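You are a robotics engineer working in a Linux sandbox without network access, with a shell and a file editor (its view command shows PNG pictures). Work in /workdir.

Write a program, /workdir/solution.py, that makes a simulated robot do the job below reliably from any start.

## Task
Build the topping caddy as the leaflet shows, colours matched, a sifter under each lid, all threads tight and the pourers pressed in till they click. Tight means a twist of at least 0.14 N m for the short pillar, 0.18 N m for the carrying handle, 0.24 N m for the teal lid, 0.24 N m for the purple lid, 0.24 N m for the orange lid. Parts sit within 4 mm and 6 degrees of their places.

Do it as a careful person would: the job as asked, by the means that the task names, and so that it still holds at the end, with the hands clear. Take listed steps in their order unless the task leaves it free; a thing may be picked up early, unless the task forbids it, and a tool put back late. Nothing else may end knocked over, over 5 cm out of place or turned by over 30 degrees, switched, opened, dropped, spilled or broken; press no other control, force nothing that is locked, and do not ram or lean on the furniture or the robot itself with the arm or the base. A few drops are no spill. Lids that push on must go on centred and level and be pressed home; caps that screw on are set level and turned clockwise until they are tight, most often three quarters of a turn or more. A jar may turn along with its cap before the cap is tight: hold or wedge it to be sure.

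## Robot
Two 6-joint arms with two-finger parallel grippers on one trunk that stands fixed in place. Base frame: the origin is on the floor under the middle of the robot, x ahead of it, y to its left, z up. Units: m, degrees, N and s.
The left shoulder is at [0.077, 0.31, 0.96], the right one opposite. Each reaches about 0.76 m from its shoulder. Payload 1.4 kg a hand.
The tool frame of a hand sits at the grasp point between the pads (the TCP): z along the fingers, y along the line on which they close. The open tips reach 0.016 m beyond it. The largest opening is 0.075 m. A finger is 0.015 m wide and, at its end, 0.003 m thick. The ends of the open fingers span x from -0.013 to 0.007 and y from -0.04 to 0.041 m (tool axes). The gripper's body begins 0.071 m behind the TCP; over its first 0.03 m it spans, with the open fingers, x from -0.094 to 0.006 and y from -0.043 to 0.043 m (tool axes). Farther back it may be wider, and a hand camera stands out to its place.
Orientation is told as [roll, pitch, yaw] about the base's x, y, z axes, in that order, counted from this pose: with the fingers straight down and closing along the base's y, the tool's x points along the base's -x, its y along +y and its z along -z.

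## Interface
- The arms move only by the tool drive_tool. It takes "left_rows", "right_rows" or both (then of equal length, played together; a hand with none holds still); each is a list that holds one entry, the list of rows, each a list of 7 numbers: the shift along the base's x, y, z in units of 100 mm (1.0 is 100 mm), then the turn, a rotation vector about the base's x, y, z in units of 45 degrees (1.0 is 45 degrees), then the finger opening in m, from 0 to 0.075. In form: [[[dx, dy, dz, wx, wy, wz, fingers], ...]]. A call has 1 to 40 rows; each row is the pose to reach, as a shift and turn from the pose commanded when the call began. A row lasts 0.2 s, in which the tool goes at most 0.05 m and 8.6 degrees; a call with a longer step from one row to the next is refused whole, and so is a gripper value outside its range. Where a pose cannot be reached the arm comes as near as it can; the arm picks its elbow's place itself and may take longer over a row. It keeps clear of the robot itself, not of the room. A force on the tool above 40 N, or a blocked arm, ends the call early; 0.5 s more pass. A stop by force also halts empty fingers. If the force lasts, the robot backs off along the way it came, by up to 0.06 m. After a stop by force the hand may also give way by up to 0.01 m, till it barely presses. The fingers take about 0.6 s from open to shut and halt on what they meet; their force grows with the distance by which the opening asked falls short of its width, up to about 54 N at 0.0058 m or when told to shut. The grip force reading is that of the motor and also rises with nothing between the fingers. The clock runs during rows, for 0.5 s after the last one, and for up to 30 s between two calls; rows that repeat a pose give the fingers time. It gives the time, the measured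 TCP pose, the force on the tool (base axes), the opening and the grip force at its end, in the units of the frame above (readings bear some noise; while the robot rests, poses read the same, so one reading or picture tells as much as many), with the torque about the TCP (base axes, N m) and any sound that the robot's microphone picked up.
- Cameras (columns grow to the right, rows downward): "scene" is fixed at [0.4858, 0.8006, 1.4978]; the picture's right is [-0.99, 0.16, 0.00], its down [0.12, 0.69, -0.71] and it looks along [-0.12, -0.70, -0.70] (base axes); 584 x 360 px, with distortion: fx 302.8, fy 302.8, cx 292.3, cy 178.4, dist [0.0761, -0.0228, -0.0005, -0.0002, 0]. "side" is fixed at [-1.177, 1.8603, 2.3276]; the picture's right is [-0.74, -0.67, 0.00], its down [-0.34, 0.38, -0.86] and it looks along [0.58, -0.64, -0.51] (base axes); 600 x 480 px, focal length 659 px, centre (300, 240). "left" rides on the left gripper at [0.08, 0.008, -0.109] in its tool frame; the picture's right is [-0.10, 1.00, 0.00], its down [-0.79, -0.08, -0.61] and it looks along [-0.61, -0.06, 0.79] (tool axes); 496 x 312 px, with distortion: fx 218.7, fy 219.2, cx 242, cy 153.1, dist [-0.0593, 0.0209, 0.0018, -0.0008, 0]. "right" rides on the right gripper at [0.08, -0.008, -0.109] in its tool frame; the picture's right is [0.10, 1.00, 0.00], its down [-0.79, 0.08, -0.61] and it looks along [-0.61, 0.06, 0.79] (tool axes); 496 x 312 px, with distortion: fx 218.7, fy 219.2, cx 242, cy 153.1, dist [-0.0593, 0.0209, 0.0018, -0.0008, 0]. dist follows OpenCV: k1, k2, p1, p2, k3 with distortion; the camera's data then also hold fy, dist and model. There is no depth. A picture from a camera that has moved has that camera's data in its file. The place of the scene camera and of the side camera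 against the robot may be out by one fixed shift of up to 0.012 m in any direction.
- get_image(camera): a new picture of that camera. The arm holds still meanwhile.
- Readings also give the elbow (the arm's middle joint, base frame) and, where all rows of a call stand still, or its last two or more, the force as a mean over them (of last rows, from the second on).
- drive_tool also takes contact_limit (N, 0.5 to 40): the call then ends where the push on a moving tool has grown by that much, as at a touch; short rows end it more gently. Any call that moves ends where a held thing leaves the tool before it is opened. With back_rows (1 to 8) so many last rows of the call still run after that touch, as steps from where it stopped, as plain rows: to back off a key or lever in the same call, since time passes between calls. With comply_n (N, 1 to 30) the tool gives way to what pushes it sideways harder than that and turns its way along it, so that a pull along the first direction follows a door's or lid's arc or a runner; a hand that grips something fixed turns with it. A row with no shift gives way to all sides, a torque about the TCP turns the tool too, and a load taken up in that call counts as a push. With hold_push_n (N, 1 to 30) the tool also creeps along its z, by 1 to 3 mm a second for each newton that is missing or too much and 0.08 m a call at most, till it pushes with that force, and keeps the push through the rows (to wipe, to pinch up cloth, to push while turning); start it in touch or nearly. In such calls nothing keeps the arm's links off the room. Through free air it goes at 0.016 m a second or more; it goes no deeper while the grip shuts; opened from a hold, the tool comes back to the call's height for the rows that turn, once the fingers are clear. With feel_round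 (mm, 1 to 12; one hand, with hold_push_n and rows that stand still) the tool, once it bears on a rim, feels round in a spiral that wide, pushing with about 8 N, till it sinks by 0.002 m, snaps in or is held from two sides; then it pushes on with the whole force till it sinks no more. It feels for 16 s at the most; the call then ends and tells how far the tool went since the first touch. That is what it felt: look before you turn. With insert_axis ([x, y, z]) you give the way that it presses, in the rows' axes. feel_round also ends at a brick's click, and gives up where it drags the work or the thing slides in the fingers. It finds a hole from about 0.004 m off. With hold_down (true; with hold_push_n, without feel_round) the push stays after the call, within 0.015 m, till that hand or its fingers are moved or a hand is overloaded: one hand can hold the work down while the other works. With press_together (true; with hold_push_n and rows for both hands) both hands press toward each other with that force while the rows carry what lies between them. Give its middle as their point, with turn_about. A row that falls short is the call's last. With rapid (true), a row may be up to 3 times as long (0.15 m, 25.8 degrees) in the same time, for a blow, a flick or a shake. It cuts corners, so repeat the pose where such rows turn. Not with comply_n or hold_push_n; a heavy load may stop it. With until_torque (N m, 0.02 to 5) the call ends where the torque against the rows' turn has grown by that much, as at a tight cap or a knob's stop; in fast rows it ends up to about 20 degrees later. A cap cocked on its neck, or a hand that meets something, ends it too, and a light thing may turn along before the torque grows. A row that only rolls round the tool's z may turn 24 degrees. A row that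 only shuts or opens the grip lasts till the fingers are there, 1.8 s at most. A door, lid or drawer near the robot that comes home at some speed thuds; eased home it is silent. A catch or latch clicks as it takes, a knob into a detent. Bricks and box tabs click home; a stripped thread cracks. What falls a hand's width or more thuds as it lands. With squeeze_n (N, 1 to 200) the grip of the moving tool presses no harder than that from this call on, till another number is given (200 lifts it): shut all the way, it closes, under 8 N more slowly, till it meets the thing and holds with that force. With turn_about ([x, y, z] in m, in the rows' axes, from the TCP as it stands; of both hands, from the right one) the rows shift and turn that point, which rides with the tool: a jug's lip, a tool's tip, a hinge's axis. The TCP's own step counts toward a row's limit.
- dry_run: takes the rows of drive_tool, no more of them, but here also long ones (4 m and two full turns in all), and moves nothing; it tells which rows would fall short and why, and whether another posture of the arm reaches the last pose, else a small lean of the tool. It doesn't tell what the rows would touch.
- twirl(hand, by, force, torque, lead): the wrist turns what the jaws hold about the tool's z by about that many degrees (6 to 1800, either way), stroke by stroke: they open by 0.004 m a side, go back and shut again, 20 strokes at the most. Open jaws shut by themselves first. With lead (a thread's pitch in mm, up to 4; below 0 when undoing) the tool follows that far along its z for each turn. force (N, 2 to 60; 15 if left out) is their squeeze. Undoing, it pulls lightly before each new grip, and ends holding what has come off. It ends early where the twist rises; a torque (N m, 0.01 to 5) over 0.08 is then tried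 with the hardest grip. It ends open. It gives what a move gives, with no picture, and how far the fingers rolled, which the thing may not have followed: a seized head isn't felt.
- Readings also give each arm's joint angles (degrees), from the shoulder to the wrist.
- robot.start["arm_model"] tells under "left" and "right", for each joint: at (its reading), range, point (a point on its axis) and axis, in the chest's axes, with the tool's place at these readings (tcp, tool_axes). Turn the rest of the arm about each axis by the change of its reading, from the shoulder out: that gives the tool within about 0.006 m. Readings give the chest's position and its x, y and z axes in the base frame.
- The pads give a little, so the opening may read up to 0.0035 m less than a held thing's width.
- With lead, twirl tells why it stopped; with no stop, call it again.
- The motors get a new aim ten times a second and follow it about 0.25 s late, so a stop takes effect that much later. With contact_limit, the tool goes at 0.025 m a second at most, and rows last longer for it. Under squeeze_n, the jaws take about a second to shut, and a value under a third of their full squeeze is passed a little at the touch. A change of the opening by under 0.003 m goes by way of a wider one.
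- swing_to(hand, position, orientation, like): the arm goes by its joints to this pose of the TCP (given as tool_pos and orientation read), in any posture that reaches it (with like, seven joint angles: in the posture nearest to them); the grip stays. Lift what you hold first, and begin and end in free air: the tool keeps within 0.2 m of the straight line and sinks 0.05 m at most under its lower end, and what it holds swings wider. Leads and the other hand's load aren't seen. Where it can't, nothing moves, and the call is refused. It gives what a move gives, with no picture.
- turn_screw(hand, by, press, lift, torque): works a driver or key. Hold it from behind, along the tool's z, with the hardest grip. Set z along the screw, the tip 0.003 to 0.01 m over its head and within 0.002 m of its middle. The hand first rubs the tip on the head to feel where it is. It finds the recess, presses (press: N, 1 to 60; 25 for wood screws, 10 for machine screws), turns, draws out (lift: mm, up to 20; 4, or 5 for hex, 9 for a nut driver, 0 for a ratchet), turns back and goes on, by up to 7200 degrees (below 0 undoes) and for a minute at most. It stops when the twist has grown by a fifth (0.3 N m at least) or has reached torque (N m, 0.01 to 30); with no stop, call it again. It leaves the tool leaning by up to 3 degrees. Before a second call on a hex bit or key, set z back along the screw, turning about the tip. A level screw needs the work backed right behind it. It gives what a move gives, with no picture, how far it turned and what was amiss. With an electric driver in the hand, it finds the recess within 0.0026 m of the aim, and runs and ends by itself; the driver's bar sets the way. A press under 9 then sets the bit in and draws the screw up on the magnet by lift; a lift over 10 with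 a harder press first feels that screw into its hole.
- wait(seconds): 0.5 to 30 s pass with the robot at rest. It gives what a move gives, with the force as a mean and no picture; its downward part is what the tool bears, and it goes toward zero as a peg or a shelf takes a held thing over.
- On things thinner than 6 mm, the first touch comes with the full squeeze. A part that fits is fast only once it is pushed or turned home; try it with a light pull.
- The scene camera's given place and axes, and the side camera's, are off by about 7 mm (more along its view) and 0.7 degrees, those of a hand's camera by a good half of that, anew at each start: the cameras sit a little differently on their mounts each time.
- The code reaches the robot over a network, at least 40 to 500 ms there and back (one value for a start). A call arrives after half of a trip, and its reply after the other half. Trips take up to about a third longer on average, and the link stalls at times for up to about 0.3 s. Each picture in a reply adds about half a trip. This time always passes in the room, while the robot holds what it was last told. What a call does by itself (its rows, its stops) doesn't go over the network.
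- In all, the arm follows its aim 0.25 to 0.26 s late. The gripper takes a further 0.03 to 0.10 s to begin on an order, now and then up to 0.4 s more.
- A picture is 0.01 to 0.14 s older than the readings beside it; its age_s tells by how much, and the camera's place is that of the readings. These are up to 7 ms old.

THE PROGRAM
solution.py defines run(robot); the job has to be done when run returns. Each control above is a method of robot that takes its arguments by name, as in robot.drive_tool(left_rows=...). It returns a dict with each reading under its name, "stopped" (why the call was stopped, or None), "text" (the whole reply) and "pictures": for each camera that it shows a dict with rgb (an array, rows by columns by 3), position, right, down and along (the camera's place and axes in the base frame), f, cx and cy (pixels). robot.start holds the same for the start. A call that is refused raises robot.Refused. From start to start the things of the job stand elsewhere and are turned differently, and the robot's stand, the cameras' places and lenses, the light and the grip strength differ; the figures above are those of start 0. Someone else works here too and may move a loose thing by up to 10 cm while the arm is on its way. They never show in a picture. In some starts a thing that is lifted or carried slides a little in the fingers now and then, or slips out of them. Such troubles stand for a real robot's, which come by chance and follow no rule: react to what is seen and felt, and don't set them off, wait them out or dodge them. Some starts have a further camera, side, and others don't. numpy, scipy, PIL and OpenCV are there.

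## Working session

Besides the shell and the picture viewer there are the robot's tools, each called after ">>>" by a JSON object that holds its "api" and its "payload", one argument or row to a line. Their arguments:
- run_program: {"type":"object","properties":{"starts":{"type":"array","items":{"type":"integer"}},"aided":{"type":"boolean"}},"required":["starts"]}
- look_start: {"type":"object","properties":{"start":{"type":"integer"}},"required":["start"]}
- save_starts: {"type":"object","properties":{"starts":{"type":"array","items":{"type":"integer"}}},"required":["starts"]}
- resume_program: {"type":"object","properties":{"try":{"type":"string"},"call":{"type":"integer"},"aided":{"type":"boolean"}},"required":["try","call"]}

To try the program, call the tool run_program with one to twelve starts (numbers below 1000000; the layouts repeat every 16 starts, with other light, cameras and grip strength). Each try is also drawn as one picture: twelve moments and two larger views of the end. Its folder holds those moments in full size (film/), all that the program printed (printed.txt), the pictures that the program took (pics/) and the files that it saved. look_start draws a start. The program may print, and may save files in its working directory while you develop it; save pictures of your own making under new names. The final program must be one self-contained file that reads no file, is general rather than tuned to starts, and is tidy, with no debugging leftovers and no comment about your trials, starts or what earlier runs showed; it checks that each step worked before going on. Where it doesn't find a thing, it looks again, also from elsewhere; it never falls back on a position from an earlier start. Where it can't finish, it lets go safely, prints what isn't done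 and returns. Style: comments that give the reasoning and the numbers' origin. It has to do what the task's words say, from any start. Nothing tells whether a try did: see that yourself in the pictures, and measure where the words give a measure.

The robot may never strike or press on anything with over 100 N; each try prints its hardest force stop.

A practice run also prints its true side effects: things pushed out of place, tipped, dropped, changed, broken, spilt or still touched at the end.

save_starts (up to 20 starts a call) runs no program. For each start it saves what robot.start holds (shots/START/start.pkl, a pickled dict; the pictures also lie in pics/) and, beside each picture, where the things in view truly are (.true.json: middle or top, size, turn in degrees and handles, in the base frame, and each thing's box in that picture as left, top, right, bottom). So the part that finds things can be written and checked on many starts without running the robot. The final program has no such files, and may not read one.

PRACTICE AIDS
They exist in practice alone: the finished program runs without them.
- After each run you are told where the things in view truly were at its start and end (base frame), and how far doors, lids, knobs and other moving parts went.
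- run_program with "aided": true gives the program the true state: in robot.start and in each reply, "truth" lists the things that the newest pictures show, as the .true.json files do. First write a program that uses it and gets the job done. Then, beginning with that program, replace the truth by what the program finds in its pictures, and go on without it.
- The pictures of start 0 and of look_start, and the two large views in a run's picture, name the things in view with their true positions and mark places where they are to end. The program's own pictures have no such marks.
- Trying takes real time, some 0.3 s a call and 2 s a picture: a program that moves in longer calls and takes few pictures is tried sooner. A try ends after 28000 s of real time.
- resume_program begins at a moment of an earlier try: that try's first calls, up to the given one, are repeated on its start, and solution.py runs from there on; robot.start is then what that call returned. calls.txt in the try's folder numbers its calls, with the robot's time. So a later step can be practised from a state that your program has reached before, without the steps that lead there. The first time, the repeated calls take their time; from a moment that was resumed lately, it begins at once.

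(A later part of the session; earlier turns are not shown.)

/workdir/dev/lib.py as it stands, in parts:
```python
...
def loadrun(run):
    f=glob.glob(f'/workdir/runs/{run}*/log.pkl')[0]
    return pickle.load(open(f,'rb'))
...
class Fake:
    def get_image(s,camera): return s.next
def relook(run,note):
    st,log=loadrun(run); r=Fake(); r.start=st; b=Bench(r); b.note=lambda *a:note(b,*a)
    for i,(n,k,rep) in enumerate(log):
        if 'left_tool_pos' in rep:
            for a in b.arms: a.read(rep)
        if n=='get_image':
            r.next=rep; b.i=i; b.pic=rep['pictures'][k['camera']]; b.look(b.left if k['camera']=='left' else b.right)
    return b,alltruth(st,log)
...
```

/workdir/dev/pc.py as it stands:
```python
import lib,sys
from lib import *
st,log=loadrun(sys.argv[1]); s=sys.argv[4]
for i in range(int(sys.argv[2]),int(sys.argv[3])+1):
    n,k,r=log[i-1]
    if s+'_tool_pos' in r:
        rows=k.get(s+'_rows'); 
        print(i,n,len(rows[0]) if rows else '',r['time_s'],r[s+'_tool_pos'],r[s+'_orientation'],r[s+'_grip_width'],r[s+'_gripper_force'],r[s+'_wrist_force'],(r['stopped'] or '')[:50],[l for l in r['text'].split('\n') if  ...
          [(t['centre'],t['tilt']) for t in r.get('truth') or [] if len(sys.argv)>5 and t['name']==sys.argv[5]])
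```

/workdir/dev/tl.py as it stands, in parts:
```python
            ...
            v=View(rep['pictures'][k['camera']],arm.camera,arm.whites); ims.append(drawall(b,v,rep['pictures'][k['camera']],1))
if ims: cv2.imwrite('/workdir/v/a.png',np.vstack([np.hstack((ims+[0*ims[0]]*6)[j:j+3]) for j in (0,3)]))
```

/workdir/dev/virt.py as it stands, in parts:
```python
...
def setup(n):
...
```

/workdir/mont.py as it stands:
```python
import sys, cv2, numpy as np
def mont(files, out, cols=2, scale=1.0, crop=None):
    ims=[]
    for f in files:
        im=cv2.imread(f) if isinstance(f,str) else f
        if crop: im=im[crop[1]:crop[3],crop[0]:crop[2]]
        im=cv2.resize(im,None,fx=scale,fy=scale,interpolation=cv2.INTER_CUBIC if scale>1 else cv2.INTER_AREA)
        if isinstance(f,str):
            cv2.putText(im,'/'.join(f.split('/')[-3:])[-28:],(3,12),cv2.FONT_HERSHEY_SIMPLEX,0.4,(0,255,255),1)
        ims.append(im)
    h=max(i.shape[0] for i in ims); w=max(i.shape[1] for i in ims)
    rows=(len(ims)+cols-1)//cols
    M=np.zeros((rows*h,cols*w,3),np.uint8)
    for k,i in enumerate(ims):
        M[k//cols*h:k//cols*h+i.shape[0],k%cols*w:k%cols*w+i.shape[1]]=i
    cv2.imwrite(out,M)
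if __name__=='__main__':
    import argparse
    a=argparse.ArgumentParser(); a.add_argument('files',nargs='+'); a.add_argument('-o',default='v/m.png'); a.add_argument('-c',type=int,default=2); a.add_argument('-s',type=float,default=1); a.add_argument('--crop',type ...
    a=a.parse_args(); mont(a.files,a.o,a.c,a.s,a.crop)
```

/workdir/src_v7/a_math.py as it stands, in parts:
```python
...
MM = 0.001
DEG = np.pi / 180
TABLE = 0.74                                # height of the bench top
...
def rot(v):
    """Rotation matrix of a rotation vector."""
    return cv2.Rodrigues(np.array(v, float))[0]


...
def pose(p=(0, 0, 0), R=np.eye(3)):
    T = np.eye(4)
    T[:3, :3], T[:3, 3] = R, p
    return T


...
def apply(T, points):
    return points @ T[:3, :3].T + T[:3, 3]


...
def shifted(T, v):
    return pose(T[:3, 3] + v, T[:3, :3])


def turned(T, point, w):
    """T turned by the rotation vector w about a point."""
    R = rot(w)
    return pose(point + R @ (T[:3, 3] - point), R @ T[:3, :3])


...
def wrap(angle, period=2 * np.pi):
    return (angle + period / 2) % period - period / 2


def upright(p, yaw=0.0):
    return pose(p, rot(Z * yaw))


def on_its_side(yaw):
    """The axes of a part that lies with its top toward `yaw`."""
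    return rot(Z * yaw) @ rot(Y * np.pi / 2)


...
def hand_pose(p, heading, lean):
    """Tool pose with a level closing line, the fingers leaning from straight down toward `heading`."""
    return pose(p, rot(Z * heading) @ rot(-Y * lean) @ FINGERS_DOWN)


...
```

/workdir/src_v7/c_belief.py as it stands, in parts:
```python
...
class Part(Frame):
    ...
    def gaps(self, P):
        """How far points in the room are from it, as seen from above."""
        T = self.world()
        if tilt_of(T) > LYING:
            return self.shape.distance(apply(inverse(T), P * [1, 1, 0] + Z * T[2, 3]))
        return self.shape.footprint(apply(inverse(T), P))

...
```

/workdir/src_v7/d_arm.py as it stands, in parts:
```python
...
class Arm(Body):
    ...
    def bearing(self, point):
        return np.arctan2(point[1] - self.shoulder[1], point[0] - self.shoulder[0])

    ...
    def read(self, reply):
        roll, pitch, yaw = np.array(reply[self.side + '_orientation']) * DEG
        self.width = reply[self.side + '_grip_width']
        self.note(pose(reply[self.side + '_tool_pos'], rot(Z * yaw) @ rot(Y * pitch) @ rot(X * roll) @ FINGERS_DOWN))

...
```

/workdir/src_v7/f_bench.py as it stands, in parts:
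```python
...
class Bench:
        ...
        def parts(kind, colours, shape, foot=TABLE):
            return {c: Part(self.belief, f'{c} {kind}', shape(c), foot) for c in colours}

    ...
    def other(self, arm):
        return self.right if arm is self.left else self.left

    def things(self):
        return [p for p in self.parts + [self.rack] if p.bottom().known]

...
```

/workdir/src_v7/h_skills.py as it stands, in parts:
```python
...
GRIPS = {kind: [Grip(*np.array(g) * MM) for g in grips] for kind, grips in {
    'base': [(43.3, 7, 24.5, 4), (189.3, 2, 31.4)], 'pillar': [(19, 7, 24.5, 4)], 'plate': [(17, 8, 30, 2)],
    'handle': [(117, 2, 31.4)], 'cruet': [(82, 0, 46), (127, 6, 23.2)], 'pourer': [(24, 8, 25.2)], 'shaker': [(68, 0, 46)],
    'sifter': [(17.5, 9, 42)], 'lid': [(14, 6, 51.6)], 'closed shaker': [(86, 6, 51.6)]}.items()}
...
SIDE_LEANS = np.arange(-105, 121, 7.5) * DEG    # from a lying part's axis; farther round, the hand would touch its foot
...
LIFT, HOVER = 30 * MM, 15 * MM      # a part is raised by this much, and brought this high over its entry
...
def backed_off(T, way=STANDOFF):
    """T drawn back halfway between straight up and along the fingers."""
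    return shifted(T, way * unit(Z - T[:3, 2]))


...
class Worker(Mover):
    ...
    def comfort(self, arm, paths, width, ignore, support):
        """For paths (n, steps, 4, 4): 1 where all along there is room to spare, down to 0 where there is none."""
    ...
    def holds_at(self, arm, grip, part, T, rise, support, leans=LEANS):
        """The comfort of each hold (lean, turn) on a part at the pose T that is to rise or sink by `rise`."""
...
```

```bash
cd /workdir/dev; python3 pc.py 034_start39 650 660 left "purple shaker" | cut -c1-230;  python3 pc.py 034_start39 650 660 right "purple shaker" | cut -c1-230; python3 pc.py 037_start60 590 600 left "purple shaker" | cut -c1-230; grep -h "meeting" ../runs/037*/log.txt | cut -c1-80 | awk '{print $3,$4,$5,$6,$7,$8,$9}' | sort | uniq -c | sort -rn | head -30
```

```text
651 drive_tool  1499.0 [0.2906, 0.4002, 0.9669] [1.1, -9.3, 16.5] 0.066 0.1 [0.1, 1.0, 0.1]  [] [([0.37, 0.026, 0.796], 0)]
652 drive_tool 16 1503.0 [0.3513, 0.0337, 0.8887] [0.4, -44.3, -19.7] 0.066 0.0 [0.5, -0.6, -0.4]  [] [([0.37, 0.026, 0.796], 0)]
654 drive_tool 3 1505.3 [0.3589, 0.0329, 0.8736] [0.9, -44.4, -19.8] 0.066 0.1 [-1.1, 1.1, 0.9]  [] [([0.37, 0.026, 0.796], 0)]
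655 drive_tool 5 1507.1 [0.3663, 0.0283, 0.8517] [0.9, -44.6, -19.9] 0.066 0.0 [-0.3, -0.1, -0.3]  [] [([0.37, 0.026, 0.796], 0)]
656 drive_tool 2 1508.3 [0.3677, 0.0274, 0.8507] [0.2, -44.9, -19.5] 0.066 0.1 [0.3, -0.1, 2.2]  [] [([0.37, 0.026, 0.796], 0)]
657 drive_tool 1 1510.1 [0.3672, 0.0275, 0.8502] [0.1, -44.7, -19.6] 0.051 55.2 [-0.4, -0.9, 0.9]  [] [([0.37, 0.026, 0.796], 0)]
658 drive_tool 9 1512.5 [0.369, 0.025, 0.9018] [-0.8, -45.6, -19.3] 0.0 33.1 [0.3, -0.2, 0.4] stopped in row 8 (left hand): the held thing left  [] [([0.368, 0.026, 0.796], 0)]
659 drive_tool 16 1516.5 [0.2895, 0.3988, 0.9669] [0.9, -9.6, 16.0] 0.0 32.7 [0.1, -1.1, -0.8]  [] [([0.368, 0.026, 0.796], 0)]
660 drive_tool  1520.6 [0.2895, 0.3989, 0.9669] [0.9, -9.7, 16.0] 0.0 32.5 [0.8, -0.2, -0.6]  [] [([0.368, 0.026, 0.796], 0)]
651 drive_tool 22 1499.0 [0.2907, -0.4001, 0.971] [-1.7, -10.2, -14.1] 0.0661 0.0 [1.8, 0.1, 1.1]  [] [([0.37, 0.026, 0.796], 0)]
652 drive_tool  1503.0 [0.2906, -0.4001, 0.971] [-1.7, -10.2, -14.1] 0.0661 0.1 [1.0, -0.8, 1.0]  [] [([0.37, 0.026, 0.796], 0)]
654 drive_tool  1505.3 [0.2906, -0.4001, 0.971] [-1.7, -10.2, -14.1] 0.0661 0.0 [1.5, -0.2, 0.3]  [] [([0.37, 0.026, 0.796], 0)]
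655 drive_tool  1507.1 [0.2906, -0.4001, 0.971] [-1.7, -10.2, -14.1] 0.0661 0.1 [1.9, 0.1, 1.2]  [] [([0.37, 0.026, 0.796], 0)]
656 drive_tool  1508.3 [0.2906, -0.4001, 0.9709] [-1.7, -10.2, -14.1] 0.0661 0.1 [1.5, -0.1, -0.1]  [] [([0.37, 0.026, 0.796], 0)]
657 drive_tool  1510.1 [0.2905, -0.4001, 0.9709] [-1.7, -10.2, -14.1] 0.0661 0.1 [1.1, -0.2, 0.4]  [] [([0.37, 0.026, 0.796], 0)]
658 drive_tool  1512.5 [0.2905, -0.4001, 0.9709] [-1.8, -10.2, -14.1] 0.0661 0.0 [1.5, -0.4, -0.3] stopped in row 8 (left hand): the held thing left  [] [([0.368, 0.026, 0.796], 0)]
659 drive_tool  1516.5 [0.2906, -0.4, 0.9709] [-1.8, -10.2, -14.1] 0.0661 0.1 [0.4, 0.5, -0.2]  [] [([0.368, 0.026, 0.796], 0)]
660 drive_tool 16 1520.6 [0.3648, -0.0228, 0.9501] [-1.1, -10.2, 44.0] 0.0661 0.0 [2.3, 1.8, 1.2]  [] [([0.368, 0.026, 0.796], 0)]
590 drive_tool 1 1157.3 [0.3851, 0.0481, 0.8543] [0.1, -46.4, -37.3] 0.0512 55.3 [0.5, -0.8, -0.7]  [] [([0.39, 0.052, 0.796], 1)]
591 drive_tool 2 1158.2 [0.3869, 0.0501, 0.8542] [-0.1, -46.7, -36.8] 0.0512 54.8 [2.0, -0.9, -0.3]  [] [([0.39, 0.052, 0.796], 1)]
592 drive_tool 4 1159.6 [0.3861, 0.0503, 0.8649] [-0.1, -46.3, -36.8] 0.0512 54.6 [-0.5, 0.6, -1.7]  [] [([0.389, 0.053, 0.807], 1)]
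593 drive_tool 4 1161.0 [0.3862, 0.0512, 0.8751] [-0.1, -46.4, -36.7] 0.0512 55.0 [0.5, -0.3, -3.0]  [] [([0.389, 0.053, 0.817], 1)]
594 drive_tool 4 1162.3 [0.3869, 0.051, 0.8854] [-0.1, -46.3, -36.7] 0.0512 54.5 [0.0, -0.3, -1.6]  [] [([0.39, 0.052, 0.827], 1)]
595 drive_tool 4 1163.7 [0.3873, 0.0508, 0.896] [-0.1, -46.3, -36.7] 0.0512 55.1 [-0.8, -0.4, -2.6]  [] [([0.39, 0.052, 0.837], 1)]
596 drive_tool 4 1165.1 [0.3875, 0.051, 0.9069] [-0.1, -46.3, -36.7] 0.0512 54.8 [-0.7, -0.2, -2.3]  [] [([0.39, 0.052, 0.849], 1)]
597 drive_tool 2 1166.0 [0.3875, 0.0509, 0.9109] [-0.1, -46.3, -36.8] 0.0512 54.5 [0.5, -0.9, -1.7]  [] [([0.39, 0.052, 0.852], 1)]
598 drive_tool 9 1169.7 [0.3318, 0.0405, 1.0392] [0.5, -48.1, -50.0] 0.0 28.5 [-0.1, 0.0, 0.1] stopped in row 9 (left hand): the held thing left  ['heard: thud, thud, thud, thud'] [([0.229, -0.292, 0.026], 88)]
599 drive_tool 16 1173.5 [0.2859, 0.405, 0.9707] [1.0, -10.7, 17.1] 0.0 28.1 [0.2, -0.8, -0.1]  [] [([-0.197, -0.337, 0.025], 88)]
600 drive_tool 15 1177.1 [0.381, 0.0695, 0.9504] [0.1, -10.9, -34.3] 0.0 28.4 [0.2, 0.1, -0.6]  [] [([-0.197, -0.337, 0.025], 88)]
     11 1.00 [0.33 0.04 0.96] 90 220 
     10 1.00 [0.33 0.04 0.96] 90 240 
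      5 1.00 [0.33 0.04 0.93] 90 220 
      2 1.00 [0.36 0.04 0.93] 90 220 
      1 1.00 [0.33 0.08 0.93] 75 240 
      1 1.00 [ 0.33 -0.08 0.96] -90 170
      1 1.00 [ 0.33 -0.08 0.93] -90 190
      1 1.00 [ 0.33 -0.04 0.93] -90 190
      1 0.99 [ 0.33 -0.04 0.93] -90 190
      1 0.98 [0.33 0.04 0.93] 90 220 
```

```bash
cd /workdir; grep -E "plan .* shaker .* h 68 .*tilt (8|9)[0-9]" runs/038*/log.txt | cut -c6-100; cd dev; python3 - <<'E'
import lib,glob,re,cv2
from lib import *
ims=[]
for d in sorted(glob.glob('/workdir/runs/038*')):
    txt=open(d+'/log.txt').read(); ms=re.findall(r'\[(\d+)\] plan (\w+ shaker) (\w+) h 68 lean (-?\d+) head (-?\d+) tilt ([89]\d)',txt)
    if not ms: continue
    st,log=loadrun(d.split('/')[-1])
    for c,name,side,*_ in ms:
        for j in range(int(c),int(c)+4):
            n,k,r=log[j]
            if n=='get_image':
                im=r['pictures'][side]['rgb'][::-1,::-1,::-1].copy(); t=[t for t in r['truth'] if t['name']==name]
                cv2.putText(im,'%s:%d %s %s'%(d[-2:],j+1,name,t and t[0]['tilt']),(4,14),0,.5,(0,0,255)); ims.append(im); break
while len(ims)%3: ims.append(ims[0]*0)
cv2.imwrite('/workdir/v/a.png',np.vstack([np.hstack(ims[i:i+3]) for i in range(0,len(ims),3)]))
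E
```

```text
038_start65/log.txt:[441] plan teal shaker left h 68 lean 68 head -23 tilt 90
038_start69/log.txt:[444] plan teal shaker left h 68 lean 90 head 17 tilt 89
038_start69/log.txt:[462] plan teal shaker left h 68 lean 75 head -1 tilt 94
038_start70/log.txt:[666] plan teal shaker left h 68 lean 90 head -51 tilt 90
038_start70/log.txt:[678] plan teal shaker left h 68 lean 75 head -58 tilt 84
038_start70/log.txt:[695] plan teal shaker left h 68 lean 68 head 4 tilt 89
038_start71/log.txt:[637] plan purple shaker left h 68 lean 82 head -18 tilt 90
038_start71/log.txt:[655] plan purple shaker left h 68 lean 60 head 93 tilt 89
038_start73/log.txt:[1111] plan teal shaker left h 68 lean 60 head 85 tilt 89
```

View /workdir/v/a.png

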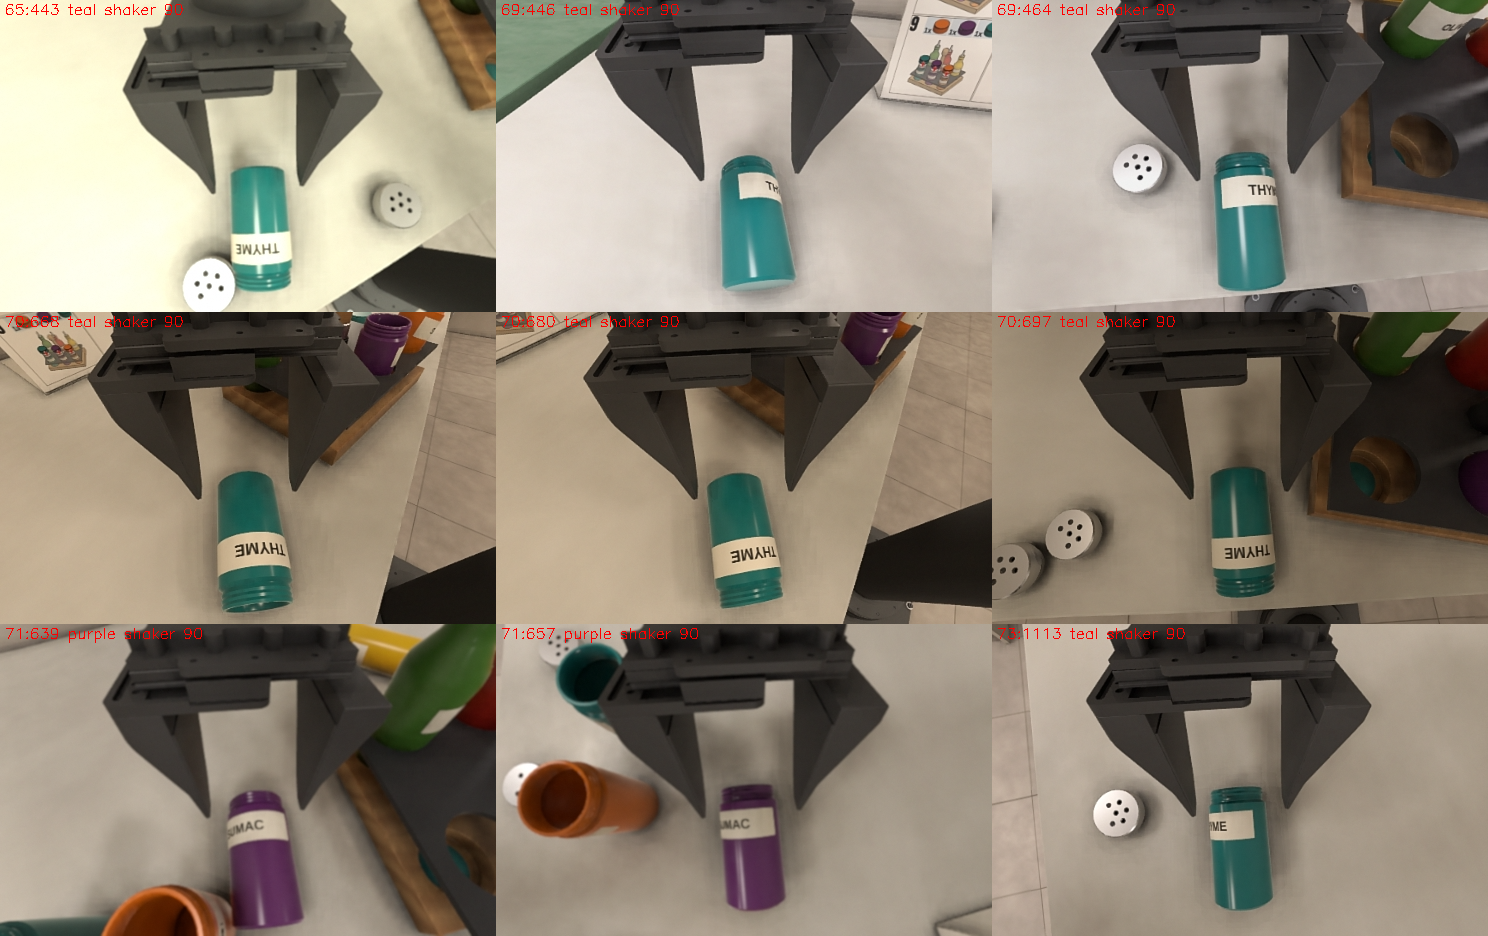

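```bash
cd /workdir/dev; cat > cov.py <<'E'
from virt import *
rng=np.random.default_rng(0)
def holds(b,part,T,heights,skew,leans,rolls,depth):
    best=0; psi=np.arctan2(T[1,2],T[0,2])
    for arm in b.arms:
        if arm.side=='left' and T[1,3]<-.15: continue
        P=[]
        for h in heights:
            p=apply(T,Z*h)
            for s in skew:
                for flip in(0,np.pi):
                    hd=psi+flip+s
                    if abs(wrap(hd-arm.bearing(p)))>2.1: continue
                    for l in leans:
                        for r in rolls:
                            S=hand_pose(p,hd,l); S=turned(S,p,T[:3,2]*r); S=shifted(S,-depth*S[:3,2]); P.append([S,shifted(S,Z*.02),backed_off(S,.022),backed_off(S)])
        if P: best=max(best,b.comfort(arm,np.array(P),.07,[part,b.other(arm)],None).max())
    return best
R=[]
for n in range(8):
    b=setup(n); b.base.local=upright([.43,0,TABLE],-103*DEG); b.parts.remove(b.plate); b.parts.remove(b.pillar)
    for part in [*b.cruets.values(),b.handle]:
        keep=part.local
        for k in range(5):
            yaw=rng.uniform(0,6.28); r=.023 if part is not b.handle else .014; foot=np.r_[keep[:2,3],TABLE+r]+rot(Z*yaw)@X*.025+np.r_[rng.normal(0,.012,2),0]
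            T=pose(foot,on_its_side(yaw)); part.local=T
            if min(p.gaps(apply(T,np.outer([0,.5,1],Z*.134))).min() for p in b.things() if p is not part)<r: continue
            hi=[.082,.127] if part is not b.handle else [.117]; lo=hi+[.02,.05]
            L1=np.arange(-30,46,7.5)*DEG; D=6*MM
            now=max(b.holds_at(a,g,part,T,LIFT,b.rack,SIDE_LEANS).max() for a in b.arms for g in GRIPS[part.shape.kind])
            sk=np.array([-22,-11,0,11,22])*DEG
            R.append([part is b.handle,now,holds(b,part,T,lo,[0],L1,[0],D),holds(b,part,T,lo,sk,L1,[0],D),holds(b,part,T,lo,sk*1.8,L1,[0],D),holds(b,part,T,lo,[0],L1,np.array([-20,-10,0,10,20])*DEG,.012),holds(b,part,T,lo,sk,L1,np.array([-20,0,20])*DEG,.012)])
        part.local=keep
R=np.array(R)
for h in(0,1): print(h,(R[:,0]==h).sum(),(R[R[:,0]==h,1:]>.1).mean(0))
E
time python3 cov.py
```

```text
0 68 [0.103 0.191 0.544 0.588 0.632 0.794]
1 6 [0.167 0.667 0.667 0.667 0.667 0.667]
real	0m26.173s
user	0m25.618s
sys	0m0.307s
```

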